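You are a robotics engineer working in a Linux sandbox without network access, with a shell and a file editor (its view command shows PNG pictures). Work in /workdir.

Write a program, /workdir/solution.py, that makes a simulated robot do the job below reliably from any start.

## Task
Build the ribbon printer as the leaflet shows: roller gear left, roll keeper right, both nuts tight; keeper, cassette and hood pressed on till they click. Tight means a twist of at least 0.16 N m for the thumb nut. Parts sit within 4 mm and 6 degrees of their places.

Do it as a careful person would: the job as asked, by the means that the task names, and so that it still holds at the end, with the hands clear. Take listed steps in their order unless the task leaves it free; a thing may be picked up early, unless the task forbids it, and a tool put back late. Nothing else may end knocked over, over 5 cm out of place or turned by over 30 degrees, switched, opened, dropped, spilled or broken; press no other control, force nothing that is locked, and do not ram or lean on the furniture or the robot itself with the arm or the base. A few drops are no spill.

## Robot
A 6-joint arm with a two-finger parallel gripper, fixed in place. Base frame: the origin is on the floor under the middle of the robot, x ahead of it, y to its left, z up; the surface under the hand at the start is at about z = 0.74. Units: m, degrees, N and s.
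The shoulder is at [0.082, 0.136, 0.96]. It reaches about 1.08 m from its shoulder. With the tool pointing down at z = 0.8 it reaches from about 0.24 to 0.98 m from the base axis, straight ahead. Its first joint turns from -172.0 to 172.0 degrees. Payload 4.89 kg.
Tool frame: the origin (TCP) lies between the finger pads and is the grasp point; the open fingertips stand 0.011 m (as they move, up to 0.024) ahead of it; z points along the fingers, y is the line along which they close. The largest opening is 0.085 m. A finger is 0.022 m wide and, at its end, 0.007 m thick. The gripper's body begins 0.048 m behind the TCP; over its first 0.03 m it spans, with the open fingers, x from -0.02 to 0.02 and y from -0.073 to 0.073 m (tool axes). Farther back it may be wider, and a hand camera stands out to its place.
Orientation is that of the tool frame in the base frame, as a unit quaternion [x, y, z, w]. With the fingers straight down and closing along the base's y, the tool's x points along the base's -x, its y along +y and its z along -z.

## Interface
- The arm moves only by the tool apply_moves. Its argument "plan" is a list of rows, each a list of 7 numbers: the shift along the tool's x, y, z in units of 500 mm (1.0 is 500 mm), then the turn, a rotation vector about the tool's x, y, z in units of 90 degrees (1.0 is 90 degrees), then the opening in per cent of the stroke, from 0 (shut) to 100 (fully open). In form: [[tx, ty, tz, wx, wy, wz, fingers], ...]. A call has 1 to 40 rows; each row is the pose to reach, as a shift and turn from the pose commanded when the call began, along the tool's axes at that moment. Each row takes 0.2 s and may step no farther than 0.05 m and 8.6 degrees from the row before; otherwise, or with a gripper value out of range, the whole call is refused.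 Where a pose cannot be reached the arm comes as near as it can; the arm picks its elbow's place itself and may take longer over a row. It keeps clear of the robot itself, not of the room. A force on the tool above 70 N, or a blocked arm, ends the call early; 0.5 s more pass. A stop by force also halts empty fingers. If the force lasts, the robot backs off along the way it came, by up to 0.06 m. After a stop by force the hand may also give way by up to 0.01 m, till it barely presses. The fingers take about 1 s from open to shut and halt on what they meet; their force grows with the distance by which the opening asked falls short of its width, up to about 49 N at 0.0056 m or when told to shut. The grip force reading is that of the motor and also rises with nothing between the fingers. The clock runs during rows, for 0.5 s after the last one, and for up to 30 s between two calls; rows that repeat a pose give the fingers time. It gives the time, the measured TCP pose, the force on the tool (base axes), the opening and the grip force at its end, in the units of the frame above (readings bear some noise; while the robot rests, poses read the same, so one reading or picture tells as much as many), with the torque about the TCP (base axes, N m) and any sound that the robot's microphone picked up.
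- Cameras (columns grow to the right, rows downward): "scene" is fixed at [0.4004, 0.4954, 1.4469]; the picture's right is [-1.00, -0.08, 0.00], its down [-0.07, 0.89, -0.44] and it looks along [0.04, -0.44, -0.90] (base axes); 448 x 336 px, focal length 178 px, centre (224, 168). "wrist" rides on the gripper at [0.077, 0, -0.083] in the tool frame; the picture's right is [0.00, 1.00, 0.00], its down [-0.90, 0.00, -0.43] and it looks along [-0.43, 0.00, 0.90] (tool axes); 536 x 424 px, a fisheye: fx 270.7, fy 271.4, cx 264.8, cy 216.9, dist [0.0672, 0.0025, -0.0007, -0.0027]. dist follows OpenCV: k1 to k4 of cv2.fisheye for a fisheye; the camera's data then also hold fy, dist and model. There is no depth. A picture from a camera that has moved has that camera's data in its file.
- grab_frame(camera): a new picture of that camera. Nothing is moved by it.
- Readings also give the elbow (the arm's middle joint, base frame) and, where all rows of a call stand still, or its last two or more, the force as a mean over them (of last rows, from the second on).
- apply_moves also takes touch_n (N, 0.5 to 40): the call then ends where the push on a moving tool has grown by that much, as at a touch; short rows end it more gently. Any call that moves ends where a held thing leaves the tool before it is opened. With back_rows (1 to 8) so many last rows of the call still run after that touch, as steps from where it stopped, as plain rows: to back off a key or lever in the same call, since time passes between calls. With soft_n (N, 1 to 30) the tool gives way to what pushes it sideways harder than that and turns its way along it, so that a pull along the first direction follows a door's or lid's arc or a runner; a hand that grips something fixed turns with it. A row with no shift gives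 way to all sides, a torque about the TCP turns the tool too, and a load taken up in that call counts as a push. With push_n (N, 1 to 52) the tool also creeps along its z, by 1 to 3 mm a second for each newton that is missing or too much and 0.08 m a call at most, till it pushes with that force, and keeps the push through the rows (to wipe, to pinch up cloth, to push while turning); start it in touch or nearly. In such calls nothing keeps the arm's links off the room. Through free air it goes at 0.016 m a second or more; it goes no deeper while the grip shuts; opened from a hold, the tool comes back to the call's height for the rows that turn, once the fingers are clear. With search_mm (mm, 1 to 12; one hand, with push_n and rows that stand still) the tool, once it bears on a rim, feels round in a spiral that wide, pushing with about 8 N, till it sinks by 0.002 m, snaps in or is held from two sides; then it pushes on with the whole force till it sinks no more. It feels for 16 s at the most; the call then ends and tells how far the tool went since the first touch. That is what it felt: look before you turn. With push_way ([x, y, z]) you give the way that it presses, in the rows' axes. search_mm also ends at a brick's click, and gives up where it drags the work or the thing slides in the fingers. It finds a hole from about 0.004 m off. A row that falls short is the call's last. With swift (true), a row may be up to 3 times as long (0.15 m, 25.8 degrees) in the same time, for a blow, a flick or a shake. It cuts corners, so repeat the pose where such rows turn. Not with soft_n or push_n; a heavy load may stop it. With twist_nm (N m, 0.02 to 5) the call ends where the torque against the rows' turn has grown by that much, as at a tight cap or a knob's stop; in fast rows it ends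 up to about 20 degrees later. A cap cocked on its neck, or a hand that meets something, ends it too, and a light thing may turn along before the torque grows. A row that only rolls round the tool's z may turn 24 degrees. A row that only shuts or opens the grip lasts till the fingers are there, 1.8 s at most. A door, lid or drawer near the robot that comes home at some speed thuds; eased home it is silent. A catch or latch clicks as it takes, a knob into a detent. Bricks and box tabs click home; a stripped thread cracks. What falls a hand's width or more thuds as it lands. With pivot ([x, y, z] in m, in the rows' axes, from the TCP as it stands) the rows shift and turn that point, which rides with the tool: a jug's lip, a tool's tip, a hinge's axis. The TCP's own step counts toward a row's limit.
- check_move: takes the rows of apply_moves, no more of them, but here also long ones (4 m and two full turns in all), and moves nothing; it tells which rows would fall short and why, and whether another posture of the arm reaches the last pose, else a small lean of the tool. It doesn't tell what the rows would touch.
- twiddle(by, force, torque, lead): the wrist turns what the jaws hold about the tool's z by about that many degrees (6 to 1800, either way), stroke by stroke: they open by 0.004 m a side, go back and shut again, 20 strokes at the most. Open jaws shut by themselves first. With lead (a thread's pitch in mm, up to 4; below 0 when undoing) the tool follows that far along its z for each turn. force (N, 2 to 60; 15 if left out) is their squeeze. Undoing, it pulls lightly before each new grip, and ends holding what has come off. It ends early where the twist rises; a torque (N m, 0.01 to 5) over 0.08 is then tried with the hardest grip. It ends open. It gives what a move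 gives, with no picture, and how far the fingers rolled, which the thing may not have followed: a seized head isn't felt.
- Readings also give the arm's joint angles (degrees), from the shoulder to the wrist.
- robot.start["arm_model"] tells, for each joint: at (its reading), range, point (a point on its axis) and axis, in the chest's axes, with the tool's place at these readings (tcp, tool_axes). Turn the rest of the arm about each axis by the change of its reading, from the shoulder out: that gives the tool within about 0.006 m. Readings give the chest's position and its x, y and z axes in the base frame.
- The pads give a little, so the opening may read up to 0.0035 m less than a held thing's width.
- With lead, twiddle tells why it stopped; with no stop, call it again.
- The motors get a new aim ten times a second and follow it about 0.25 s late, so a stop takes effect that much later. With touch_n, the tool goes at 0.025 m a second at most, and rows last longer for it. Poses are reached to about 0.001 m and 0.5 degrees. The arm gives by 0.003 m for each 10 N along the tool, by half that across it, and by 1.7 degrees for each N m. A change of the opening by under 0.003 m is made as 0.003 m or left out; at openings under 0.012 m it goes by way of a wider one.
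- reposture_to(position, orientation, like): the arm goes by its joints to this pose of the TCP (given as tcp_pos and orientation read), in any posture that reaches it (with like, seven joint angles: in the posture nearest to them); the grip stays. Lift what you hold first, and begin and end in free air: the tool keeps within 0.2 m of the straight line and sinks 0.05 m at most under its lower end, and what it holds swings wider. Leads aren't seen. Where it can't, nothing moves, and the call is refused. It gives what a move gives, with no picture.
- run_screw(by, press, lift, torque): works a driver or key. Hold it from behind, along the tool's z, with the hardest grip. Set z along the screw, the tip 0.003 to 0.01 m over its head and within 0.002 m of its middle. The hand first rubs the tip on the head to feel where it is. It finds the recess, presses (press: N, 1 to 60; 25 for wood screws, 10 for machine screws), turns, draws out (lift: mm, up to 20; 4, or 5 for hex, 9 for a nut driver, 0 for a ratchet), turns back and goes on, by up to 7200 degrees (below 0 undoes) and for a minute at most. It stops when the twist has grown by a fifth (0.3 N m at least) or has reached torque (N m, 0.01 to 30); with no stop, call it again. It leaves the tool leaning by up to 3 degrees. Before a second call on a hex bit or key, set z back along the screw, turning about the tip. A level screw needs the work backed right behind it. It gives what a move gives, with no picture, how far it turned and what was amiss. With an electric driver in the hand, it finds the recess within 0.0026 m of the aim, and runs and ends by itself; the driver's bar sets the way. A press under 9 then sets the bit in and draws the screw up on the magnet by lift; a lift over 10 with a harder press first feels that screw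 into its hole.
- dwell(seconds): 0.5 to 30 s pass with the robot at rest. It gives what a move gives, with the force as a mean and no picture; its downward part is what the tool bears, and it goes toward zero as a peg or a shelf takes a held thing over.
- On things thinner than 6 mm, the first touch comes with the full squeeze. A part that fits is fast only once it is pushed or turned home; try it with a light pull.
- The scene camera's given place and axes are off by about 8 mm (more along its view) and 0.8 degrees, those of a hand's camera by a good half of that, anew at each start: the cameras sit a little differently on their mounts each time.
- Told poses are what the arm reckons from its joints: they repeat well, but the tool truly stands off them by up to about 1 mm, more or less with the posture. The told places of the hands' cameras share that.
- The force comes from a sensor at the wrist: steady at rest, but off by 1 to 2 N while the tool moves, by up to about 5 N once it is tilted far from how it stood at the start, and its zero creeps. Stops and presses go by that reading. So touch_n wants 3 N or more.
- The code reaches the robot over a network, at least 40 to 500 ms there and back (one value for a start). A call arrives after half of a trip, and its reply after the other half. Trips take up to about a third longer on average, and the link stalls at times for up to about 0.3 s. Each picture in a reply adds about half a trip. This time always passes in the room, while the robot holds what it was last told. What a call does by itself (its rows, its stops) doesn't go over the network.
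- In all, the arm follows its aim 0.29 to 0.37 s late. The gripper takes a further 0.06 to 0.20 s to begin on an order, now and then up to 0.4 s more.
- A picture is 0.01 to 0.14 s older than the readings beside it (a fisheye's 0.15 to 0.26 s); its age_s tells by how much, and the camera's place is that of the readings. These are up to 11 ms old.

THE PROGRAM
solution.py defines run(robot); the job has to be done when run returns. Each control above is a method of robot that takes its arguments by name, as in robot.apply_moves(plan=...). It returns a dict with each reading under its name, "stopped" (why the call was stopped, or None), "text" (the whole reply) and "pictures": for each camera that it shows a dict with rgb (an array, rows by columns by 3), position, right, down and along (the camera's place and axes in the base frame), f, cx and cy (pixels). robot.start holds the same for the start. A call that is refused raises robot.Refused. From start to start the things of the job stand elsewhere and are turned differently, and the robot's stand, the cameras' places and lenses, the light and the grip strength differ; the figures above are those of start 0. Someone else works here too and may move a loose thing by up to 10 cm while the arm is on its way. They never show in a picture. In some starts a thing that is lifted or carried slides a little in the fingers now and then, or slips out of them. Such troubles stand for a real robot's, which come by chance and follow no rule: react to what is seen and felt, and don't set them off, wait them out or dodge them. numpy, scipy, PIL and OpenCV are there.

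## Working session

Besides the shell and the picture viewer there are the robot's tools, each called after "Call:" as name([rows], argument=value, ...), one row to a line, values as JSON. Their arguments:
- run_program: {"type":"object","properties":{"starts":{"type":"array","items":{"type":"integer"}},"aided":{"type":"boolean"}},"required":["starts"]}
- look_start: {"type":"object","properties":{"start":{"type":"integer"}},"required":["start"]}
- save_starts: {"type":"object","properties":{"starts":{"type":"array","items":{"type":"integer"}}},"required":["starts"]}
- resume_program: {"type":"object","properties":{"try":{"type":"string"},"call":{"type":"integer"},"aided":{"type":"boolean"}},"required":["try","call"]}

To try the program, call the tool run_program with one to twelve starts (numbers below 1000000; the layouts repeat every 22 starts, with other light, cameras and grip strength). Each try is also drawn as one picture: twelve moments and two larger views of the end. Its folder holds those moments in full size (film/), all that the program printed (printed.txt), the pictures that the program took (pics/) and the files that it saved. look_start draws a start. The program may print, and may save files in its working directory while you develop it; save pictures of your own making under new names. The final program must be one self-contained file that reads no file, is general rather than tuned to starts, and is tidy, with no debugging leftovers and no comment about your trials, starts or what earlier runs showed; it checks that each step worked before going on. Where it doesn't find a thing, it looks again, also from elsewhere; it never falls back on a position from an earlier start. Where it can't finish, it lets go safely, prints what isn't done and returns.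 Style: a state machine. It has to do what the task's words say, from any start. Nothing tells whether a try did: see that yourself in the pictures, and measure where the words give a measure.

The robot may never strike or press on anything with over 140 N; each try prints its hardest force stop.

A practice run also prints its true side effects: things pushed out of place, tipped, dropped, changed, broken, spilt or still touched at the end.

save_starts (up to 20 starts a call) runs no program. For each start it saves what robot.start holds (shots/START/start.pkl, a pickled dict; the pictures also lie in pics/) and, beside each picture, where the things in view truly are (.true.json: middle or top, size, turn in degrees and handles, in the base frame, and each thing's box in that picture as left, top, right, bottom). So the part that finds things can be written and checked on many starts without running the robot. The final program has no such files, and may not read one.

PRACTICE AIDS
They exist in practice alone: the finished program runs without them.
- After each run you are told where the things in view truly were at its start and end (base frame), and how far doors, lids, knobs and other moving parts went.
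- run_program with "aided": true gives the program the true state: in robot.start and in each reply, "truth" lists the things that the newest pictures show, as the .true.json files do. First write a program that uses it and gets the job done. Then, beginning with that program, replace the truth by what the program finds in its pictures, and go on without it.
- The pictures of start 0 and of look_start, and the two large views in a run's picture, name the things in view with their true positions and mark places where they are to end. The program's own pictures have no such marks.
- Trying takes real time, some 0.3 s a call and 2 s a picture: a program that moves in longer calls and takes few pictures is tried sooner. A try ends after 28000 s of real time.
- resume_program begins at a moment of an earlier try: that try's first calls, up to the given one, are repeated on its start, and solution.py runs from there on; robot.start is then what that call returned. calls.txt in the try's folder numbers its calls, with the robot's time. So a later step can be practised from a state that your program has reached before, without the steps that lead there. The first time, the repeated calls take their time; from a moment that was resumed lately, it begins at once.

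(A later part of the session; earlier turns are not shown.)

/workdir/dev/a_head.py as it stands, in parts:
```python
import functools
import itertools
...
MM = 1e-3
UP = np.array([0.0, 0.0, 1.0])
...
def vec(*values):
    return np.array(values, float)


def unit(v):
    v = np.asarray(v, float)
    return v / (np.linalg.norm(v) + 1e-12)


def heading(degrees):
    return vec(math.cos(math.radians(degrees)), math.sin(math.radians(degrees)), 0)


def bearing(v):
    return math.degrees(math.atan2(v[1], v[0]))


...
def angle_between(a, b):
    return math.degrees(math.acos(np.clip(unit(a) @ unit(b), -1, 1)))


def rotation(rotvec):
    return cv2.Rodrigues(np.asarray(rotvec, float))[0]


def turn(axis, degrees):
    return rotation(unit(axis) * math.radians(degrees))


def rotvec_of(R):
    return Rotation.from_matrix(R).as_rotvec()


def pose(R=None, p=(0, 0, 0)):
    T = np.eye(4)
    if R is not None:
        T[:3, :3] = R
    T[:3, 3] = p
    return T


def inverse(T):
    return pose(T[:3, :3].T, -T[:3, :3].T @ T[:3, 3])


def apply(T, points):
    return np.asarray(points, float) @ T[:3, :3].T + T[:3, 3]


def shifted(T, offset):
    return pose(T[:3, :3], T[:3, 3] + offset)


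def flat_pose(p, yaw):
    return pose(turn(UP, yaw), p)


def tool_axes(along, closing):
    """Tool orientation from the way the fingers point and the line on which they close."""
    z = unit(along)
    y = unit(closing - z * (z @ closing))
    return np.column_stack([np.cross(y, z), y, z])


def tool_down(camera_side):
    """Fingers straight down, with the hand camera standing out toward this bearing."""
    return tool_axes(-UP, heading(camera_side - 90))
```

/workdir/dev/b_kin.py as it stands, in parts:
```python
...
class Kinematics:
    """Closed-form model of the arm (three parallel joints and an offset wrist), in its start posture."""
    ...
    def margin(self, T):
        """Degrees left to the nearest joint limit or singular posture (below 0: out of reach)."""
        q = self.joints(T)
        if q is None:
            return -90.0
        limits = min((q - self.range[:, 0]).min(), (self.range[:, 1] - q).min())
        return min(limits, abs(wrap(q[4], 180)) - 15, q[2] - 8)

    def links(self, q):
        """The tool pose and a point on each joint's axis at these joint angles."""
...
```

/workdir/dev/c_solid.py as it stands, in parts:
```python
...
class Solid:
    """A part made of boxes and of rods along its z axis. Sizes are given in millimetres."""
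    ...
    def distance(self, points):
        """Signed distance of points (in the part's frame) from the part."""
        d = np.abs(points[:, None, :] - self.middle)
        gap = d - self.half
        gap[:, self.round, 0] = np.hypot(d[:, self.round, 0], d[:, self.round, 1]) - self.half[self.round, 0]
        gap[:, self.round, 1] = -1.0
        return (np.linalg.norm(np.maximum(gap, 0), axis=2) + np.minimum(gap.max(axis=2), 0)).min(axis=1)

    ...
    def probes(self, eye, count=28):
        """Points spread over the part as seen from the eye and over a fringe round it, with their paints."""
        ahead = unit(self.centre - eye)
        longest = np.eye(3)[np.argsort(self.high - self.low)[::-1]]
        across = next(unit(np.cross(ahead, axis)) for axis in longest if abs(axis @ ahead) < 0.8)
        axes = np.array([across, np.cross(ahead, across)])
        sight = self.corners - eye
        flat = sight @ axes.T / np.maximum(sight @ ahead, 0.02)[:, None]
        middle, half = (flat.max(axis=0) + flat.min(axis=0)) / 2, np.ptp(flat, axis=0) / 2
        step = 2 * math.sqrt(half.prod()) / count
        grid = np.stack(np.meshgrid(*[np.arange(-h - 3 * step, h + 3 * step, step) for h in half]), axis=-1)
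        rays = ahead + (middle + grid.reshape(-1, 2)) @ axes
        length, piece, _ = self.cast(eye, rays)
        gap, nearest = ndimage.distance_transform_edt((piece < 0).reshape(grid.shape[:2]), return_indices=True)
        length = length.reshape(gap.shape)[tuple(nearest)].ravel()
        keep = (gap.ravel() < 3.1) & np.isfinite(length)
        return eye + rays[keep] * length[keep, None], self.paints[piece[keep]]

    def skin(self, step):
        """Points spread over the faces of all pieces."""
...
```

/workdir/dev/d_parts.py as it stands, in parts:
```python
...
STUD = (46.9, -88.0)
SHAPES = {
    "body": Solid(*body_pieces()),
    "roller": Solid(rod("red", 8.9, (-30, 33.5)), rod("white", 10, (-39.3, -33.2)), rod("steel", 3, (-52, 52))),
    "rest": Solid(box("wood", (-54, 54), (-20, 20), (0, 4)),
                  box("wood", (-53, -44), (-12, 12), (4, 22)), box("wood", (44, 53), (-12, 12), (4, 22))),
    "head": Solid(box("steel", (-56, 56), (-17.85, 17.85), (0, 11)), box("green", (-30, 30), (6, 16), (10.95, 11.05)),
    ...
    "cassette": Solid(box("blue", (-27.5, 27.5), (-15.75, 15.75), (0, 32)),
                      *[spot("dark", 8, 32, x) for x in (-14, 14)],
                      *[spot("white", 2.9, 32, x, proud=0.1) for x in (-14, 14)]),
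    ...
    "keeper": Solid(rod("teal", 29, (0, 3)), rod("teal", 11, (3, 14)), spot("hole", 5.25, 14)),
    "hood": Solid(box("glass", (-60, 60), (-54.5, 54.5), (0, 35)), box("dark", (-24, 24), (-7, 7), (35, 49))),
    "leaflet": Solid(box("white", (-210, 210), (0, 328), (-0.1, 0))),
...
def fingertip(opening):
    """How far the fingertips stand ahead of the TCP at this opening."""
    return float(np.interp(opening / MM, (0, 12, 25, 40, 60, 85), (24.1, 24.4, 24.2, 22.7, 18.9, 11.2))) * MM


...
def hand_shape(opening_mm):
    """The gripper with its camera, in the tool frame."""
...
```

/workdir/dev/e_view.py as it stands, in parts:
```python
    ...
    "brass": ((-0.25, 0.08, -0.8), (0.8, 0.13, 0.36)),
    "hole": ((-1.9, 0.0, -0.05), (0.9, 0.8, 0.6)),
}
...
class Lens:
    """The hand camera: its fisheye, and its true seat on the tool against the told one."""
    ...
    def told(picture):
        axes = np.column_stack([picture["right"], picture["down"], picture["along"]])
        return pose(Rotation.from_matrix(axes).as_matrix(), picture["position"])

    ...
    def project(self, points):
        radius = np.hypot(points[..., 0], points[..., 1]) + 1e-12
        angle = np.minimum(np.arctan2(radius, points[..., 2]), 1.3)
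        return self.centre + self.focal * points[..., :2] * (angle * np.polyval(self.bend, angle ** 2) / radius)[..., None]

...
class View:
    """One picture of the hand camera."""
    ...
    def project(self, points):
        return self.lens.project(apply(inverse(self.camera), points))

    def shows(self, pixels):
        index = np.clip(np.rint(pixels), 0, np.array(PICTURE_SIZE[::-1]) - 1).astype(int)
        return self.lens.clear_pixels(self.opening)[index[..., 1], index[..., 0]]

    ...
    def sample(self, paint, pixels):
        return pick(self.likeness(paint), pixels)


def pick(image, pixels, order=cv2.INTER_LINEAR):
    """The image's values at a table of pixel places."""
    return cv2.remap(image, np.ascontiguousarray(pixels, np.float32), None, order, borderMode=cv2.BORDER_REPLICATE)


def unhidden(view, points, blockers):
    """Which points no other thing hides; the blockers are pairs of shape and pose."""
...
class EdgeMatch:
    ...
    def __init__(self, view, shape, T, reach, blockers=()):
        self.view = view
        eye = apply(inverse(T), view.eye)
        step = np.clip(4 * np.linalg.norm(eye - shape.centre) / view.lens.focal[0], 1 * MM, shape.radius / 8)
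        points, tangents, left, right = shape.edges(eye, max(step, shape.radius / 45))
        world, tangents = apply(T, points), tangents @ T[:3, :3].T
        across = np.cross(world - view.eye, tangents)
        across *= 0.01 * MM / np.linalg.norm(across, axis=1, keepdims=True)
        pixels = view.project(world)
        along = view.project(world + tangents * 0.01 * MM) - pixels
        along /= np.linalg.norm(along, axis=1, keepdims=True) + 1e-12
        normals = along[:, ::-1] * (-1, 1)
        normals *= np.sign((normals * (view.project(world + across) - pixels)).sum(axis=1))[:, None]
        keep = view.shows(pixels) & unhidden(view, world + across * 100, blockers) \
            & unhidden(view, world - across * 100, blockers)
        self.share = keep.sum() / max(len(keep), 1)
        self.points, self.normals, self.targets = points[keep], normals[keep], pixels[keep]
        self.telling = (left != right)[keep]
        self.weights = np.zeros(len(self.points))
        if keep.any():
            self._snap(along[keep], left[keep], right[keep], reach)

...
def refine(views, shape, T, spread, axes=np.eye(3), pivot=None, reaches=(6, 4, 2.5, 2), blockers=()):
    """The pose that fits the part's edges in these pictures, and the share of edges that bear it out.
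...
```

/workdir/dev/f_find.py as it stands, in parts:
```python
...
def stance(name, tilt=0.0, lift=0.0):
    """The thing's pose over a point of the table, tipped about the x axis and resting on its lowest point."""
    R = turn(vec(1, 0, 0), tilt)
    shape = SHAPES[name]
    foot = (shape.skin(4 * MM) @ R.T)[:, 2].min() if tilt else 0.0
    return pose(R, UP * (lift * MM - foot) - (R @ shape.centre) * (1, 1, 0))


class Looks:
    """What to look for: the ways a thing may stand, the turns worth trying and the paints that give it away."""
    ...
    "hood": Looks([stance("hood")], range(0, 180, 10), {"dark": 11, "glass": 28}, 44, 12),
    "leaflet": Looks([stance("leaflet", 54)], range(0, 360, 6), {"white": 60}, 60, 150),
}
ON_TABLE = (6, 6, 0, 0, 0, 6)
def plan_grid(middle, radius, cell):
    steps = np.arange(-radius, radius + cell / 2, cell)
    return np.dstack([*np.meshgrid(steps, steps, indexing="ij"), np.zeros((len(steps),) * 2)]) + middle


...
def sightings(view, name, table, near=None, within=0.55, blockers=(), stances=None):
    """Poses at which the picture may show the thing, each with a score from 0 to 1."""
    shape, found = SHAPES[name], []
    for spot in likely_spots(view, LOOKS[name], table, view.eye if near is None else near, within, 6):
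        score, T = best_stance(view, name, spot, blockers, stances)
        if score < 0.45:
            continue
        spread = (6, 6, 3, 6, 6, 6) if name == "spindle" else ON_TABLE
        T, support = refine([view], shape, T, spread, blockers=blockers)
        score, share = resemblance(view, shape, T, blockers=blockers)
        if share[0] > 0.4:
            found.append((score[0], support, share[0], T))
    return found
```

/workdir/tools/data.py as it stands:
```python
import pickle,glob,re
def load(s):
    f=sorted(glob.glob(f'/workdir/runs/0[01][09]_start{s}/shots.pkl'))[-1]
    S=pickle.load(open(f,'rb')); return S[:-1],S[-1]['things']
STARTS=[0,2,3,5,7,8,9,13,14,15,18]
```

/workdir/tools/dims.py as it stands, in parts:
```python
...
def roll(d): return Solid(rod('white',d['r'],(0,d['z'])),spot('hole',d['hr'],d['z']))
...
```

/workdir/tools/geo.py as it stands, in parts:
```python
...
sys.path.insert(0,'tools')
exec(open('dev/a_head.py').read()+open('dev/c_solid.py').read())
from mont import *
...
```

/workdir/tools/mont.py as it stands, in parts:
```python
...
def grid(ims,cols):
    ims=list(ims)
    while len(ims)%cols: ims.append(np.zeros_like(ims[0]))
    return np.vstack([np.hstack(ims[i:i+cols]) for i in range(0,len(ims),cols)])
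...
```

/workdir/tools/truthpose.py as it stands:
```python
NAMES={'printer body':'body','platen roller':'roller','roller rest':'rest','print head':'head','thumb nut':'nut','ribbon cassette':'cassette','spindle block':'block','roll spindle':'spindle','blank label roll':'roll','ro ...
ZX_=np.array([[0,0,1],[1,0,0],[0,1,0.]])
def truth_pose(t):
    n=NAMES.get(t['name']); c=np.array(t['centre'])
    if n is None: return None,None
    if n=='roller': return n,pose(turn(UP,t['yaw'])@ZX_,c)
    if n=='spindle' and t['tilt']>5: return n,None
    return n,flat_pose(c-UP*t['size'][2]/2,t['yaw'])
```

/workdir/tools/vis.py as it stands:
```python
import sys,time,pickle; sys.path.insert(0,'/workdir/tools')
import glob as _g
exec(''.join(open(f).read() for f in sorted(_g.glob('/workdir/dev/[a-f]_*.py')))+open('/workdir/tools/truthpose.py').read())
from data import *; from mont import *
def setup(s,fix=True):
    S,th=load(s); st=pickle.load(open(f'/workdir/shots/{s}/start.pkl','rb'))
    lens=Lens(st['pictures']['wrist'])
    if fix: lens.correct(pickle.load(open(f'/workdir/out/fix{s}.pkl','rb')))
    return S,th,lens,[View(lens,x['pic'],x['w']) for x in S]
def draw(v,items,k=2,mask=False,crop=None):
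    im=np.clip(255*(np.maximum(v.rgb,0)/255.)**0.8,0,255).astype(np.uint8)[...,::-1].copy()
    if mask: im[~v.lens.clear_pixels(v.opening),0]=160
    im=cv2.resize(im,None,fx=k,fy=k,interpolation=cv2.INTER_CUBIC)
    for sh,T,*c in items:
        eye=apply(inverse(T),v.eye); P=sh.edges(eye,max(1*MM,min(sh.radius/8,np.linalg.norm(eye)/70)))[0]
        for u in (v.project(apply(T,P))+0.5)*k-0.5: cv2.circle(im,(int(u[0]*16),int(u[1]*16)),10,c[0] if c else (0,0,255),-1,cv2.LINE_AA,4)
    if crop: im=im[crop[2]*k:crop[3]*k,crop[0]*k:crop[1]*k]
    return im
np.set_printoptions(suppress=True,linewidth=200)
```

```bash
cd /workdir
cat > dev/g_arm.py <<'E'


# ---------------------------------------------------------------- moving

FULL_OPENING = 0.085


class Trouble(Exception):
    """A step did not go as planned."""


class Arm:
    """The robot's controls, in the frame in which the hand camera's places are told."""

    def __init__(self, robot):
        self.robot = robot
        self.model = Kinematics(robot.start)
        self.lens = Lens(robot.start["pictures"]["wrist"])
        self.offset = np.zeros(3)
        self.heard = []
        self._read(robot.start)
        self.asked = min(self.opening, FULL_OPENING)

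    def _read(self, reply):
        self.tool = pose(Rotation.from_quat(reply["orientation"]).as_matrix(), reply["tcp_pos"] + self.offset)
        self.joints = np.array(reply["joint angles"])[self.model.used]
        self.opening = reply["gripper_width"]
        self.force = np.array(reply["ft_force"])
        self.stopped = reply.get("stopped")
        self.text = reply.get("text", "")
        if reply.get("sound"):
            self.heard.append(str(reply["sound"]))

    def call(self, control, **arguments):
        try:
            self._read(getattr(self.robot, control)(**arguments))
        except self.robot.Refused as refusal:
            raise Trouble(f"{control} was refused: {refusal}") from refusal

    def follow(self, poses, **options):
        """Runs through these tool poses; tells whether it came to the end of them."""
        grip = float(np.clip(100 * self.asked / FULL_OPENING, 0, 100))
        for first in range(0, len(poses), 40):
            steps = [inverse(self.tool) @ T for T in poses[first:first + 40]]
            rows = [[*(D[:3, 3] / 0.5).tolist(), *(np.degrees(rotvec_of(D[:3, :3])) / 90).tolist(), grip] for D in steps]
            self.call("apply_moves", plan=rows, **options)
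            if self.stopped:
                return False
        return True

    def line(self, goal, step=0.02, hold=0, **options):
        return self.follow(straight(self.tool, goal, step) + [goal] * hold, **options)

    def shift(self, offset, step=0.02, hold=0, **options):
        return self.line(shifted(self.tool, offset), step, hold, **options)

    def grip(self, opening):
        self.asked = float(np.clip(opening, 0, FULL_OPENING))
        self.follow([self.tool])

    def look(self):
        view = View(self.lens, self.robot.grab_frame(camera="wrist")["pictures"]["wrist"], self.opening)
        self.offset = self.offset + view.tool[:3, 3] - self.tool[:3, 3]
        self.tool = view.tool
        return view


def straight(start, goal, step, angle=6.0):
    """Poses along the straight way from one pose to another, without the first."""
    way, twist = goal[:3, 3] - start[:3, 3], rotvec_of(start[:3, :3].T @ goal[:3, :3])
    n = max(1, math.ceil(np.linalg.norm(way) / step), math.ceil(math.degrees(np.linalg.norm(twist)) / angle))
    return [pose(start[:3, :3] @ rotation(twist * k / n), start[:3, 3] + way * k / n) for k in range(1, n + 1)]


def swing(model, start, goal, step, angle=7.0):
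    """Poses along the way on which all joints turn evenly, without the first; None if an end is out of reach."""
    a, b = model.joints(start), model.joints(goal)
    if a is None or b is None:
        return None
    errors = [T[:3, 3] - model.links(q)[0][:3, 3] for T, q in ((start, a), (goal, b))]

    def at(share):
        return shifted(model.links(a + (b - a) * share)[0], errors[0] + (errors[1] - errors[0]) * share)

    coarse = [at(share) for share in np.linspace(0, 1, 9)]
    rows = max(max(np.linalg.norm((B - A)[:3, 3]) / step, apart(A, B)[1] / angle) for A, B in zip(coarse, coarse[1:]))
    n = max(1, math.ceil(8 * rows))
    return [at(k / n) for k in range(1, n)] + [goal]


def apart(A, B):
    """The distance and the angle between two poses."""
    return np.linalg.norm((B - A)[:3, 3]), math.degrees(np.linalg.norm(rotvec_of(A[:3, :3].T @ B[:3, :3])))


def backed(tool, distance):
    return shifted(tool, -distance * tool[:3, 2])


def lean_of(tool):
    return angle_between(tool[:3, 2], -UP)
E
cat > dev/h_scene.py <<'E'


# ---------------------------------------------------------------- the table and what stands on it

def kind_of(name):
    return name.split()[0]


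def shape_of(name):
    return SHAPES[kind_of(name)]


@functools.lru_cache(maxsize=None)
def hand_points(opening_mm):
    """Points on the hand, and how much room each of them wants."""
    pieces = hand_shape(opening_mm).pieces
    tip = fingertip(opening_mm * MM)
    fingers = Solid(*[p for p in pieces if p[2][2] > tip / MM - 50]).skin(6 * MM)
    points = np.vstack([fingers, Solid(*[p for p in pieces if p[2][2] <= tip / MM - 50]).skin(13 * MM)])
    return points, np.interp(tip - points[:, 2], (0.03, 0.05, 0.09), (0, 2 * MM, 6 * MM))


@functools.lru_cache(maxsize=None)
def skin_of(kind):
    return SHAPES[kind].skin(8 * MM)


class Scene:
    """Where things are, and how much room they leave."""

    CELL, SPAN, CLUTTER_HEIGHT = 0.005, 1.25, 0.032

    def __init__(self, model, table):
        self.model, self.table = model, table
        self.poses = {}
        self.grid = plan_grid(model.base * (1, 1, 0), self.SPAN, self.CELL)
        self.bare = np.zeros(self.grid.shape[:2], bool)
        self.seen = np.zeros(self.grid.shape[:2], bool)
        self.to_clutter = np.ones(self.grid.shape[:2])

    def middle(self, name):
        return apply(self.poses[name], shape_of(name).centre)

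    def blockers(self, *skip):
        return [(shape_of(name), T) for name, T in self.poses.items() if name not in skip + ("leaflet",)]

    def chart(self, views):
        """Notes where these pictures show bare table, and where something unknown lies."""
        for view in views:
            ground = self.grid + UP * self.table
            pixels = view.project(ground)
            shown = view.shows(pixels) & (np.linalg.norm(ground - view.eye, axis=2) < 2.3 * (view.eye[2] - self.table))
            shown[shown] = unhidden(view, ground[shown], self.blockers())
            self.bare |= shown & (view.sample("wood", pixels) > 0.3)
            self.seen |= shown
        unknown = ndimage.binary_opening(self.seen & ~self.bare, np.ones((3, 3)))
        self.to_clutter = ndimage.distance_transform_edt(~unknown) * self.CELL

    def cells(self, points):
        index = np.rint((points[:, :2] - self.grid[0, 0, :2]) / self.CELL).astype(int)
        return tuple(np.clip(index, 0, len(self.grid) - 1).T)

    def gaps(self, points, skip=(), cap=0.1):
        """The distance of each point from the nearest known thing, up to the cap."""
        gaps = np.full(len(points), cap)
        for name, T in self.poses.items():
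            if name in skip:
                continue
            shape, local = shape_of(name), apply(inverse(T), points)
            if name == "leaflet":
                gaps = np.minimum(gaps, np.maximum(local[:, 2], local[:, 1] - shape.high[1]) - 3 * MM)
                continue
            near = (np.abs(local - shape.centre) < shape.high - shape.centre + cap).all(axis=1)
            if near.any():
                gaps[near] = np.minimum(gaps[near], shape.distance(local[near]))
        return gaps

    def room(self, tool, opening, skip=(), load=None):
        """The room to spare round the arm, the hand and its load at this tool pose (below 0: too little)."""
        joints = self.model.joints(tool)
        if joints is None:
            return -1.0
        points, wanted = hand_points(2 * round(opening / MM / 2))
        points = apply(tool, points)
        height = points[:, 2] - self.table
        over_clutter = np.maximum(self.to_clutter[self.cells(points)], height - self.CLUTTER_HEIGHT)
        ground = np.where(wanted > 0, np.minimum(height, over_clutter), 1.0)
        spare = [(np.minimum(self.gaps(points, skip, 0.03), ground) - wanted).min(), 4 * height.min()]
        elbow, first, second = self.model.links(joints)[1][2:5]
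        third = backed(tool, self.model.hand)[:3, 3]
        arm = np.array([first, second, third, (first + second) / 2, (second + third) / 2, third + 0.05 * tool[:3, 2],
                        *[first + (elbow - first) * k / 6 for k in range(1, 4)]])
        bulk = np.r_[[0.07] * 3, [0.052] * 6]
        spare.append((np.minimum(self.gaps(arm, skip), arm[:, 2] - self.table - 0.01) - bulk).min())
        if load is not None:
            points = apply(tool, load)
            spare += [self.gaps(points, skip, 0.03).min(), points[:, 2].min() - self.table]
        return min(spare)

    def open_spots(self, size, near, skip=()):
        """Bare places within easy reach with this much room all round, the nearest first."""
        bare = ndimage.binary_closing(self.bare, np.ones((3, 3)))
        roomy = (ndimage.distance_transform_edt(bare) * self.CELL > size)[::4, ::4]
        spots = self.grid[::4, ::4][roomy] + UP * self.table
        radius = np.linalg.norm((spots - self.model.base)[:, :2], axis=1)
        spots = spots[(radius > 0.42) & (radius < 0.82)]
        spots = spots[self.gaps(spots + UP * 0.01, skip, 0.2) > size]
        chosen = []
        for spot in spots[np.argsort(np.linalg.norm((spots - near)[:, :2], axis=1))]:
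            if all(np.linalg.norm(spot - other) > 0.07 for other in chosen):
                chosen.append(spot)
        return chosen

    def route(self, start, goal, opening, load=None, skip=(), step=0.04):
        """Tool poses that lead up, across and down to the goal, as low as there is room for."""
        ends = min(self.room(T, opening, skip, load) for T in (start, goal))
        for height in np.r_[0, np.arange(0.06, 0.4, 0.02)] + self.table:
            ups = [self._raised(T, height) for T in (start, goal)]
            across = None if ups[0] is None or ups[1] is None else swing(self.model, *ups, step)
            if across is None:
                continue
            wanted = 0.012 if apart(*ups)[0] > 0.03 else min(0.012, ends - 1 * MM)
            rise = straight(start, ups[0], step / 2) if apart(start, ups[0])[0] > 1 * MM else []
            sink = straight(ups[1], goal, step / 2) if apart(goal, ups[1])[0] > 1 * MM else []
            between = [T for A, B in zip([ups[0]] + across, across) for T in straight(A, B, 0.02)]
            if all(self.room(T, opening, skip, load) > wanted for T in between) \
                    and all(self.room(T, opening, skip, load) > min(ends, 0.004) - 1 * MM for T in rise + sink):
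                return rise + across + sink
        return None

    def _raised(self, tool, height):
        """The pose lifted to this height, and drawn in if that would be out of reach."""
        lift = max(0.0, height - tool[2, 3])
        inward = unit((self.model.base - tool[:3, 3]) * (1, 1, 0))
        for share in (0, 0.15, 0.4, 0.8):
            raised = shifted(tool, lift * (UP + share * inward))
            if lift == 0 or self.model.margin(raised) > 0:
                return raised
        return None
E
cat > /tmp/a.py <<'E'
exec(open('tools/vis.py').read())
import collections
D=collections.defaultdict(list)
for s in STARTS:
    S,th,lens,V=setup(s)
    for v,x in zip(V,S):
        for t in th:
            n,T=truth_pose(t)
            if n in('cassette','nut','keeper','head','roller','block') and np.linalg.norm(T[:3,3]-v.eye)<0.42 and v.shows(v.project(T[:3,3])):
                T,su=refine([v],SHAPES[n],T,ON_TABLE)
                if su<0.6: continue
                P,pa=SHAPES[n].probes(apply(inverse(T),v.eye),40); px=v.project(apply(T,P)); F=pick(v.tones,px[None])[0]; ok=v.shows(px)
                for q in set(pa): D[n+'.'+q].append(F[(pa==q)&ok])
for q in sorted(D):
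    A=np.vstack(D[q]); print('%-16s'%q,len(A),*[np.percentile(A[:,i],[5,25,50,75,95]).round(2) for i in range(3)])
for s in STARTS:
    S,th,lens,V=setup(s); sv=[v for v,x in zip(V,S) if x['name']=='survey']; tr=[t for x in S for t in x['truth'] if t['name']=='leaflet']
    t0=time.time(); r=sorted([x for v in sv for x in sightings(v,'leaflet',0.74)],key=lambda x:-x[0]*x[1])
    print(s,tr and (tr[0]['centre'],tr[0]['yaw']),'%.0fs'%(time.time()-t0),*[(round(a,2),round(b,2),round(c,1),apply(T,SHAPES['leaflet'].centre).round(3)[:2].tolist(),round(bearing(T[:3,0]))) for a,b,c,T in r[:3]])
E
python /tmp/a.py 2>&1 | sed 's/np.float64//g'
```

```text
<string>:523: RuntimeWarning: invalid value encountered in divide
block.hole       666 [-2.11 -1.7  -1.25 -0.79 -0.43] [0.03 0.06 0.1  0.15 0.26] [-0.37 -0.25 -0.18 -0.1  -0.04]
block.none       18905 [-0.85 -0.48 -0.21 -0.05  0.12] [-0.04 -0.    0.01  0.03  0.05] [-0.06 -0.03 -0.01  0.02  0.07]
block.wood       59503 [-0.73 -0.11  0.06  0.17  0.29] [-0.01  0.01  0.02  0.04  0.08] [-0.12 -0.04 -0.02 -0.    0.03]
cassette.blue    57950 [-1.03 -0.78 -0.41 -0.21  0.01] [-0.69 -0.58 -0.49 -0.36 -0.16] [0.44 0.69 0.78 0.83 0.88]
cassette.dark    7348 [-0.78 -0.62 -0.48 -0.33 -0.09] [-0.48 -0.37 -0.29 -0.24 -0.2 ] [0.31 0.36 0.47 0.59 0.7 ]
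cassette.none    20636 [-0.8  -0.44 -0.22 -0.03  0.16] [-0.13 -0.05 -0.02  0.    0.02] [-0.01  0.03  0.08  0.18  0.37]
cassette.white   1099 [-0.08  0.11  0.23  0.35  0.49] [-0.24 -0.22 -0.21 -0.2  -0.19] [0.28 0.29 0.3  0.31 0.33]
head.green       10115 [-0.72 -0.53 -0.38 -0.24  0.01] [-0.92 -0.77 -0.64 -0.53 -0.39] [-0.1  -0.05  0.01  0.09  0.19]
head.hole        1081 [-1.67 -1.11 -0.68 -0.4  -0.07] [-0.33 -0.25 -0.21 -0.17 -0.07] [0.13 0.29 0.33 0.37 0.42]
head.none        27557 [-0.62 -0.35 -0.16 -0.01  0.18] [-0.11 -0.03 -0.01  0.01  0.03] [-0.04 -0.    0.03  0.07  0.19]
head.steel       65621 [-0.73 -0.22  0.01  0.28  0.52] [-0.31 -0.25 -0.21 -0.17 -0.01] [0.02 0.27 0.33 0.36 0.39]
keeper.hole      1750 [-1.97 -1.62 -1.28 -0.95 -0.6 ] [-1.73 -1.36 -1.01 -0.61 -0.18] [0.1  0.23 0.28 0.31 0.33]
keeper.none      18067 [-0.39 -0.23 -0.13 -0.05  0.05] [-0.28 -0.12 -0.03 -0.01  0.02] [-0.03 -0.    0.02  0.07  0.14]
keeper.teal      51542 [-0.79 -0.51 -0.4  -0.29 -0.14] [-1.34 -1.19 -1.05 -0.84 -0.51] [0.21 0.29 0.31 0.32 0.33]
nut.brass        109491 [-1.03 -0.68 -0.34 -0.14  0.23] [-0.01  0.05  0.08  0.15  0.27] [-1.36 -0.77 -0.69 -0.55 -0.32]
nut.hole         4637 [-1.94 -1.42 -1.04 -0.76 -0.4 ] [0.04 0.1  0.14 0.22 0.39] [-1.22 -0.99 -0.86 -0.75 -0.59]
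nut.none         38465 [-0.8  -0.51 -0.24 -0.06  0.12] [-0.01  0.02  0.04  0.06  0.11] [-0.33 -0.2  -0.11 -0.06  0.01]
roller.none      40828 [-1.07 -0.64 -0.38 -0.16  0.07] [-0.07  0.    0.03  0.08  0.22] [-0.06 -0.    0.03  0.07  0.17]
roller.red       51916 [-1.07 -0.72 -0.57 -0.44 -0.29] [0.28 0.45 0.51 0.57 0.63] [0.05 0.1  0.14 0.18 0.22]
roller.steel     7923 [-0.71 -0.34 -0.1   0.16  0.48] [-0.23 -0.19 -0.15 -0.09  0.06] [0.09 0.21 0.27 0.3  0.34]
roller.white     7503 [-0.73 -0.26  0.09  0.3   0.47] [-0.2  -0.18 -0.16 -0.13  0.01] [0.12 0.22 0.25 0.27 0.29]
0 ([0.993, 0.455, 0.873], -45.0) 7s ((0.65), 0.89, (0.5), [0.991, 0.461], -45) ((0.65), 0.89, (0.5), [0.991, 0.461], -45) ((0.6), 0.66, (0.4), [0.851, 0.331], 135)
2 ([0.53, 0.873, 0.873], 0.0) 7s ((0.66), 0.64, (0.6), [0.45, 0.926], -101) ((0.62), 0.5, (0.5), [0.511, 0.831], 128) ((0.63), 0.32, (0.6), [0.454, 0.765], -158)
3 ([1.015, -0.083, 0.873], -89.0) 8s ((0.62), 0.77, (0.4), [0.829, -0.099], 91) ((0.53), 0.66, (0.4), [0.223, -0.724], 90) ((0.62), 0.36, (0.5), [0.928, -0.103], 104)
5 ([1.033, 0.199, 0.873], -45.0) 6s ((0.62), 0.67, (0.5), [0.995, -0.033], 135) ((0.49), 0.63, (0.4), [0.45, -0.345], 135) ((0.65), 0.33, (0.7), [0.983, 0.176], -150)
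7 ([0.53, 0.873, 0.873], 0.0) 9s ((0.52), 0.58, (0.5), [0.81, 0.065], -52) ((0.61), 0.43, (0.7), [0.451, 0.757], 99) ((0.65), 0.39, (0.7), [0.434, 0.793], -153)
8 ([0.63, 0.773, 0.873], 0.0) 8s ((0.65), 0.78, (0.4), [0.629, 0.773], 0) ((0.52), 0.65, (0.4), [0.701, -0.028], 180) ((0.6), 0.49, (0.4), [0.589, 0.797], -123)
9 ([1.014, -0.227, 0.873], -88.0) 8s ((0.64), 0.88, (0.5), [1.017, -0.23], -88) ((0.63), 0.68, (0.4), [1.011, -0.226], -91) ((0.54), 0.55, (0.5), [0.175, -0.75], -154)
13 ([0.517, 0.798, 0.873], 6.0) 5s ((0.66), 0.91, (0.5), [0.518, 0.799], 6) ((0.61), 0.36, (0.6), [0.471, 0.699], -168) ((0.55), 0.4, (0.5), [0.945, 0.472], 180)
14 ([0.506, -0.886, 0.873], -140.0) 9s ((0.61), 0.55, (0.6), [0.398, -0.731], 40) ((0.48), 0.63, (0.5), [-0.39, -0.707], 45) ((0.61), 0.33, (0.5), [0.481, -0.764], 8)
15 ([0.565, 0.804, 0.873], 3.0) 7s ((0.65), 0.9, (0.4), [0.562, 0.805], 3) ((0.65), 0.89, (0.4), [0.562, 0.805], 3) ((0.62), 0.6, (0.7), [0.593, 0.614], -177)
18 ([0.634, 0.719, 0.873], -1.0) 6s ((0.62), 0.67, (0.4), [0.585, 0.774], -111) ((0.62), 0.67, (0.4), [0.65, 0.53], 179) ((0.65), 0.37, (0.7), [0.612, 0.634], -155)
```

```bash
cd /workdir && python - <<'E'
s=open('dev/f_find.py').read()
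s=s.replace('''    "leaflet": Looks([stance("leaflet", 54)], range(0, 360, 6), {"white": 60}, 60, 150),
''','')
s=s.replace('''            found.append((score[0], support, share[0], T))
    return found
''','''            found.append((score[0] * support, T))
    return found


def find_leaflet(views, table, middle):
    """The leaflet's pose, from the long straight line on which its paper meets the table; None if it doesn't show."""
    cell, best = 0.005, (0.15, None)
    grid = plan_grid(vec(middle[0], middle[1], table), 1.3, cell)
    maps, count = np.zeros(grid.shape[:2] + (2,), np.float32), np.zeros(grid.shape[:2] + (1,), np.float32)
    for view in views:
        pixels = view.project(grid)
        shown = view.shows(pixels)[..., None]
        maps += np.dstack([view.sample("white", pixels), view.sample("wood", pixels)]) * shown
        count += shown
    maps /= np.maximum(count, 1)
    for yaw in range(0, 360, 3):
        turned = apply(flat_pose(grid[0, 0] * 0, yaw), grid - grid.mean(axis=(0, 1)))
        paper, wood = np.moveaxis(pick(maps, turned[..., 1::-1] / cell + (len(grid) - 1) / 2), 2, 0)
        merit = np.roll(cv2.blur(paper, (11, 85)), -6, axis=1) * np.roll(cv2.blur(wood, (3, 85)), 2, axis=1)
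        merit *= turned @ heading(yaw + 90) > 0.3
        if merit.max() > best[0]:
            foot = turned.reshape(-1, 3)[merit.argmax()] + grid.mean(axis=(0, 1))
            best = merit.max(), flat_pose(foot, yaw) @ pose(turn(vec(1, 0, 0), 54))
    if best[1] is None:
        return None
    axes = turn(UP, bearing(best[1][:3, 0]))
    return refine(views, SHAPES["leaflet"], best[1], (15, 8, 0, 0, 0, 2), axes, best[1][:3, 3], (9, 6, 3))[0]
''')
s=s.replace("apply(flat_pose(grid[0, 0] * 0, yaw), grid - grid.mean(axis=(0, 1)))","(grid - centre) @ turn(UP, yaw).T").replace("+ grid.mean(axis=(0, 1))","+ centre").replace("    grid = plan_grid(vec(middle[0], middle[1], table), 1.3, cell)","    centre = vec(middle[0], middle[1], table)\n    grid = plan_grid(centre, 1.3, cell)")
open('dev/f_find.py','w').write(s)
s=open('dev/e_view.py').read()
s=s.replace('''    "hole": ((-1.9, 0.0, -0.05), (0.9, 0.8, 0.6)),''','''    "hub": ((-0.5, -0.28, 0.42), (0.4, 0.13, 0.17)),
    "hole": ((-1.8, -0.1, -0.1), (0.85, 1.1, 0.9)),''')
s=s.replace("across *= 0.01 * MM / np.linalg.norm(across, axis=1, keepdims=True)","across *= 0.01 * MM / (np.linalg.norm(across, axis=1, keepdims=True) + 1e-12)")
open('dev/e_view.py','w').write(s)
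s=open('dev/d_parts.py').read()
s=s.replace('spot("dark", 8, 32, x)','spot("hub", 8, 32, x)')
open('dev/d_parts.py','w').write(s)
s=open('dev/c_solid.py').read()
s=s.replace("        length = length.reshape(gap.shape)","        length = length.reshape(gap.shape)")
open('dev/c_solid.py','w').write(s)
E
cat > /tmp/a.py <<'E'
exec(open('tools/vis.py').read())
ims=[]
for s in STARTS:
    S,th,lens,V=setup(s); sv=[v for v,x in zip(V,S) if x['name']=='survey']; tr=[t for x in S for t in x['truth'] if t['name']=='leaflet']
    t0=time.time(); T=find_leaflet(sv,0.74,vec(.06,0))
    print(s,tr and (tr[0]['centre'],tr[0]['yaw']),'%.1fs'%(time.time()-t0),T is not None and (apply(T,SHAPES['leaflet'].centre).round(3)[:2].tolist(),round(bearing(T[:3,0]),1)))
E
python /tmp/a.py 2>&1 | sed 's/np.float64//g'
```

```text
0 ([0.993, 0.455, 0.873], -45.0) 1.6s ([0.995, 0.457], -44.8)
2 ([0.53, 0.873, 0.873], 0.0) 1.4s ([0.538, 0.875], -0.3)
3 ([1.015, -0.083, 0.873], -89.0) 1.6s ([1.019, -0.084], -89.2)
5 ([1.033, 0.199, 0.873], -45.0) 1.6s ([1.071, 0.165], -45.5)
7 ([0.53, 0.873, 0.873], 0.0) 1.6s ([0.534, 0.873], -0.4)
8 ([0.63, 0.773, 0.873], 0.0) 1.7s ([0.634, 0.772], -0.5)
9 ([1.014, -0.227, 0.873], -88.0) 1.7s ([1.018, -0.225], -88.1)
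13 ([0.517, 0.798, 0.873], 6.0) 1.7s ([0.526, 0.8], 5.7)
14 ([0.506, -0.886, 0.873], -140.0) 1.8s ([0.508, -0.891], -140.1)
15 ([0.565, 0.804, 0.873], 3.0) 1.9s ([0.568, 0.806], 2.6)
18 ([0.634, 0.719, 0.873], -1.0) 1.9s ([0.639, 0.72], -1.2)
```

```bash
cd /workdir && python - <<'E'
s=open('dev/f_find.py').read()
s=s.replace('''    axes = turn(UP, bearing(best[1][:3, 0]))
    return refine(views, SHAPES["leaflet"], best[1], (15, 8, 0, 0, 0, 2), axes, best[1][:3, 3], (9, 6, 3))[0]
''','''    axes = turn(UP, bearing(best[1][:3, 0]))
    guesses = [shifted(best[1], axes[:, 0] * along) for along in np.arange(-0.075, 0.08, 0.015)]
    fits = [refine(views, SHAPES["leaflet"], T, (10, 8, 0, 0, 0, 2), axes, T[:3, 3], (8, 5, 3)) for T in guesses]
    return max(fits, key=lambda fit: fit[1])[0]
''')
open('dev/f_find.py','w').write(s)
s=open('dev/h_scene.py').read()
s=s.replace('''                gaps = np.minimum(gaps, np.maximum(local[:, 2], local[:, 1] - shape.high[1]) - 3 * MM)
''','''                beside = np.minimum(np.abs(local[:, 0]) - shape.high[0] - 5 * MM, local[:, 2] + self.BACKDROP)
                gaps = np.minimum(gaps, np.max([local[:, 2], local[:, 1] - shape.high[1], beside], axis=0) - 3 * MM)
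''').replace("CELL, SPAN, CLUTTER_HEIGHT = 0.005, 1.25, 0.032","CELL, SPAN, CLUTTER_HEIGHT, BACKDROP = 0.005, 1.25, 0.032, 0.06")
s=s.replace('''        self.poses = {}
''','''        self.poses, self.bases = {}, {}
''')
s=s.replace('''    def blockers(self''','''    def put(self, name, T):
        """Notes a thing's pose; what is fitted to it moves along."""
        for rider in [rider for rider, base in self.bases.items() if base == name]:
            self.put(rider, T @ inverse(self.poses[name]) @ self.poses[rider])
        self.poses[name] = T

    def remove(self, name):
        self.poses.pop(name, None)
        self.bases.pop(name, None)

    def blockers(self''')
open('dev/h_scene.py','w').write(s)
s=open('dev/d_parts.py').read()
s=s.replace('''    "hood": Solid''','''    "reel": Solid(rod("dark", 4.9, (0, 104)), rod("dark", 29, (24, 27)), rod("white", 27, (27, 76)),
                  rod("teal", 29, (77, 80)), rod("teal", 11, (80, 91))),
    "hood": Solid''')
open('dev/d_parts.py','w').write(s)
E
cat > dev/i_plan.py <<'E'


# ---------------------------------------------------------------- choosing grasps

class Hold:
    """A way to take a part. The fingers close across its z axis; all sizes are in millimetres.

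    The pads bear at the given height on that axis and reach past it by the depth, but not under the floor.
    Slants are angles between the tool and the axis, sides are the turns round it at which the width holds."""

    def __init__(self, width, height, depth, floor=None, slants=(0, 12, 24, 36), sides=range(0, 360, 15)):
        self.width, self.height, self.depth, self.floor, self.sides = width * MM, height, depth, floor, sides
        self.slants = sorted({sign * slant for slant in slants for sign in (-1, 1)}, key=abs)

    def tool(self, slant, side):
        """The tool's pose in the part's frame."""
        R = turn(UP, side) @ turn(vec(0, 1, 0), slant) @ tool_down(180)
        depth = self.depth
        if self.floor is not None:
            corner = 11 * abs(math.sin(math.radians(slant)))
            depth = min(depth, (self.height - self.floor - corner) / math.cos(math.radians(slant)))
        return pose(R, UP * self.height * MM + R[:, 2] * (depth * MM - fingertip(self.width)))


HOLDS = {
    "roller": [Hold(17.8, 0, 8, slants=(90, 78, 102, 66, 114))],
    "head": [Hold(35.7, 6.5, 9, 1.5, sides=(0, 180))],
    "nut": [Hold(23, 10, 9, 3)],
    "cassette": [Hold(31.5, 23, 9, 12, sides=(0, 180)), Hold(55, 23, 9, 12, sides=(90, 270))],
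    "spindle": [Hold(24, 56, 8, slants=(0, 20, 35, 45, 52, 58, 65, 75, 90, 107))],
    "roll": [Hold(54, 37, 11)],
    "keeper": [Hold(22, 9.5, 9, 4.3)],
    "reel": [Hold(54, 52, 10, slants=(45, 52, 60, 68))],
    "hood": [Hold(14, 43, 9, 36.5, sides=(0, 180)), Hold(48, 43, 9, 36.5, sides=(90, 270))],
}
HALF_TURN_ALIKE = ("cassette", "hood")
APPROACH = 0.05
Move = collections.namedtuple("Move", "cost hold pick opening place goal")


def is_round(name):
    return shape_of(name).round.all()


def squared(T):
    """The same round part, turned about its axis so that its y axis is level."""
    level = np.cross(UP, T[:3, 2])
    return pose(tool_axes(T[:3, 2], level), T[:3, 3]) if np.linalg.norm(level) > 0.2 else T


def nearest_alike(name, goal, T):
    """Of the poses that put the part at the goal, the one that is nearest to its pose T."""
    if is_round(name):
        axis = np.cross(T[:3, 2], goal[:3, 2])
        return pose(turn(axis, angle_between(T[:3, 2], goal[:3, 2])) @ T[:3, :3], goal[:3, 3])
    turns = (0, 180) if kind_of(name) in HALF_TURN_ALIKE else (0,)
    return min((goal @ pose(turn(UP, t)) for t in turns), key=lambda G: apart(G, T)[1])


class Planner:
    """Picks a grasp that leaves room both where a part is taken and where it is put."""

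    def __init__(self, scene):
        self.scene, self.model = scene, scene.model

    def price(self, name, tool, opening, ways):
        """What a tool pose costs, given the ways on which the hand comes and goes; None if it won't do."""
        poses = [tool] + [shifted(tool, way) for way in ways]
        if lean_of(tool) > 70 or min(self.model.margin(T) for T in poses) < 5:
            return None
        room = 1.0
        for T in poses:
            room = min(room, self.scene.room(T, opening, (name,)))
            if room < 1 * MM:
                return None
        roll = abs(self.model.joints(tool)[5])
        return lean_of(tool) / 12 + max(0.0, 3 - room / (2 * MM)) + roll / 150 + max(0.0, roll - 140) / 10

    def picks(self, name, T, hold, slant):
        found = {}
        for side in hold.sides:
            tool = T @ hold.tool(slant, side)
            for extra, play in enumerate((0.024, 0.014, 0.008)):
                cost = self.price(name, tool, hold.width + play, [-APPROACH * tool[:3, 2], 0.03 * UP])
                if cost is not None:
                    found[side] = cost + extra + 6 * abs(tool[2, 1]), tool, hold.width + play
                    break
        return found

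    def places(self, name, goal, rise, hold, slant):
        found = {}
        for side in hold.sides:
            tool = goal @ hold.tool(slant, side)
            cost = self.price(name, tool, hold.width + 0.008, [-0.03 * tool[:3, 2], rise * UP])
            if cost is not None:
                found[side] = cost + 6 * abs(tool[2, 1]), tool
        return found

    def move(self, name, T, goal, rise, slants=None, known=None):
        """The cheapest way to take the part from T to the goal in one grasp, or None."""
        best, known = None, {} if known is None else known
        if is_round(name):
            T, goal = squared(T), squared(goal)
        for number, hold in enumerate(HOLDS[kind_of(name)]):
            for slant in hold.slants if slants is None else slants:
                least = min(lean_of(goal @ hold.tool(slant, side)) for side in hold.sides) / 12 + number
                if best is not None and least + 0.5 > best.cost:
                    continue
                if (number, slant) not in known:
                    known[number, slant] = self.picks(name, T, hold, slant)
                picks = known[number, slant]
                places = self.places(name, goal, rise, hold, slant) if picks else {}
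                for (a, pick), (b, place) in itertools.product(picks.items(), places.items()):
                    if is_round(name) or a == b or (kind_of(name) in HALF_TURN_ALIKE and abs(a - b) == 180):
                        cost = pick[0] + place[0] + number
                        if best is None or cost < best.cost:
                            best = Move(cost, hold, pick[1], pick[2], place[1], goal)
        return best

    def stopover(self, name, T, goal, rise, slants=None):
        """A move to a bare spot from which the part can then be taken to the goal, or None."""
        kind, best, known = kind_of(name), None, {}
        rests = {"spindle": stance("spindle", 107), "roller": stance("roller", 90)}.get(kind, stance(kind))
        upright_rod = is_round(name) and rests[2, 2] > 0.99
        for spot in self.scene.open_spots(SHAPES[kind].radius + 0.02, T[:3, 3], (name,))[:6]:
            for yaw in [0] if upright_rod else range(0, 360, 30):
                there = flat_pose(spot, yaw) @ rests
                first = self.move(name, T, there, 0.03, known=known)
                if first is None or (best is not None and first.cost > best.cost):
                    continue
                second = self.move(name, there, goal, rise, slants)
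                if second is not None and (best is None or first.cost + second.cost < best.cost):
                    best = first._replace(cost=first.cost + second.cost)
            if best is not None and best.cost < 8:
                break
        return best

    def viewpoints(self, point, opening, load=None, height=0.115):
        """Tool poses from which the camera sees this point well, the handiest first."""
        out = (point - self.model.base) * (1, 1, 0)
        found = []
        for side in (180, 135, 225, 90, 270, 45, 315):
            for rise, drawn in itertools.product((0, 0.04, 0.1), (0, 0.04, 0.08, 0.14, 0.2)):
                tool = pose(tool_down(bearing(out) + side), point - unit(out) * drawn + UP * (height + rise))
                if self.model.margin(tool) > 5 and self.scene.room(tool, opening, load=load) > 0.012:
                    found.append((drawn * (1 if side == 180 else 3) + rise / 2, side, tool))
                    break
        return [(side, tool) for _, side, tool in sorted(found, key=lambda f: f[0])]
E
sed -i 's/^import functools$/import collections\nimport functools/' dev/a_head.py
sed -i 's/\[a-f\]_/[a-i]_/' tools/vis.py
cat > dev/j_jobs.py <<'E'


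# ---------------------------------------------------------------- the steps of the leaflet

ALONG_X = turn(vec(0, 1, 0), 90)


class Job:
    """A part, what it goes on, its seat there (mm), and how high above the seat it first meets anything."""

    def __init__(self, part, base, seat, entry, axes=None, clicks=False):
        self.part, self.base, self.clicks = part, base, clicks
        self.seat, self.entry = pose(axes, np.array(seat) * MM), entry * MM


JOBS = [
    Job("spindle", "block", (0, 0, 4), 24),
    Job("roller", "body", (0, -68.85, 31.2), 17, ALONG_X),
    Job("head", "body", (0, -80.2, 45), 23),
    Job("nut 1", "body", (-STUD[0], STUD[1], 56), 12),
    Job("nut 2", "body", (STUD[0], STUD[1], 56), 12),
    Job("cassette", "body", (0, -25.8, 8), 7, clicks=True),
    Job("roll", "spindle", (0, 0, 27), 77),
    Job("keeper", "spindle", (0, 0, 77), 27, clicks=True),
    Job("reel", "body", (-52, 48.2, 43.9), 19, ALONG_X),
    Job("hood", "body", (0, 50.6, 45), 28, clicks=True),
]
E
sed -i 's/\[a-i\]_/[a-j]_/' tools/vis.py
cat > /tmp/a.py <<'E'
exec(open('tools/vis.py').read())
for s in [int(a) for a in sys.argv[1:]]:
    S,th,lens,V=setup(s); sv=[v for v,x in zip(V,S) if x['name']=='survey']; st=pickle.load(open(f'/workdir/shots/{s}/start.pkl','rb'))
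    sc=Scene(Kinematics(st),0.74); k=0
    for t in th:
        n,T=truth_pose(t)
        if n=='nut': k+=1; n=f'nut {k}'
        if n=='spindle' and T is None:
            v=[v for v,x in zip(V,S) if x['name']=='roll spindle']; T=max(sightings(v[0],n,0.74,t['centre'],0.05),key=lambda x:x[0])[1]; T=refine(v,SHAPES[n],T,(6,6,6,6,6,6))[0]; print('spindle tilt',t['tilt'],angle_between(T[:3,2],UP),apply(T,SHAPES[n].centre)-t['centre'])
        if n: sc.put(n,T)
    sc.put('leaflet',find_leaflet(sv,0.74,vec(.06,0))); sc.chart(sv); P=Planner(sc); out=[]
    for j in JOBS:
        t0=time.time()
        if j.part=='reel':
            T=sc.poses['spindle']; [sc.remove(n) for n in('spindle','roll','keeper')]; sc.put('reel',T)
        goal=sc.poses[j.base]@j.seat; sl=[0] if 'nut' in j.part else None
        m=P.move(j.part,sc.poses[j.part],goal,j.entry+0.01,sl); tag=''
        if m is None: m=P.stopover(j.part,sc.poses[j.part],goal,j.entry+0.01,sl); tag='*'
        if m is None: out.append(f'{j.part}:NONE')
        else:
            load=apply(inverse(m.pick)@sc.poses[j.part],skin_of(kind_of(j.part)))
            r=sc.route(shifted(m.pick,UP*0.03),shifted(m.place,UP*(j.entry+0.01)),m.hold.width,load,(j.part,))
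            out.append(f'{j.part}{tag}:{m.cost:.1f} {lean_of(m.pick):.0f}/{lean_of(m.place):.0f} h{max(T[2,3] for T in r)*1000-740 if r else -1:.0f} {time.time()-t0:.0f}s')
        sc.put(j.part,goal)
    print(s,' | '.join(out),flush=True)
E
export OMP_NUM_THREADS=1; python /tmp/a.py 0 2 3 5 7 > /tmp/o1 2>&1 & python /tmp/a.py 8 9 13 14 15 18 > /tmp/o2 2>&1; wait; cat /tmp/o1 /tmp/o2
```

```text
spindle tilt 107 107.02936411288209 [-0.00146203  0.00020908  0.00065609]
0 spindle:13.2 44/65 h140 1s | roller:1.8 0/0 h122 1s | head:1.0 0/0 h121 0s | nut 1:1.2 0/0 h121 0s | nut 2:1.2 0/0 h121 0s | cassette:2.0 0/0 h120 0s | roll:0.1 0/0 h181 0s | keeper:0.1 0/0 h161 0s | reel:7.8 60/30 h180 1s | hood:3.3 12/12 h161 0s
Traceback (most recent call last):
  File "/tmp/a.py", line 3, in <module>
    S,th,lens,V=setup(s); sv=[v for v,x in zip(V,S) if x['name']=='survey']; st=pickle.load(open(f'/workdir/shots/{s}/start.pkl','rb'))
                ~~~~~^^^
  File "<string>", line 6, in setup
TypeError: 'numpy.ndarray' object is not callable
spindle tilt 68 67.68591840719606 [-0.00130923 -0.00112433  0.00014207]
8 spindle:6.0 10/58 h140 1s | roller:1.6 0/0 h102 1s | head:NONE | nut 1*:3.2 12/12 h57 1s | nut 2:1.2 0/0 h121 0s | cassette:1.8 0/0 h125 0s | roll:0.0 0/0 h182 0s | keeper:0.1 0/0 h175 0s | reel:7.8 45/45 h180 1s | hood:0.8 0/0 h170 0s
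Traceback (most recent call last):
  File "/tmp/a.py", line 3, in <module>
    S,th,lens,V=setup(s); sv=[v for v,x in zip(V,S) if x['name']=='survey']; st=pickle.load(open(f'/workdir/shots/{s}/start.pkl','rb'))
                ~~~~~^^^
  File "<string>", line 6, in setup
TypeError: 'numpy.ndarray' object is not callable
```

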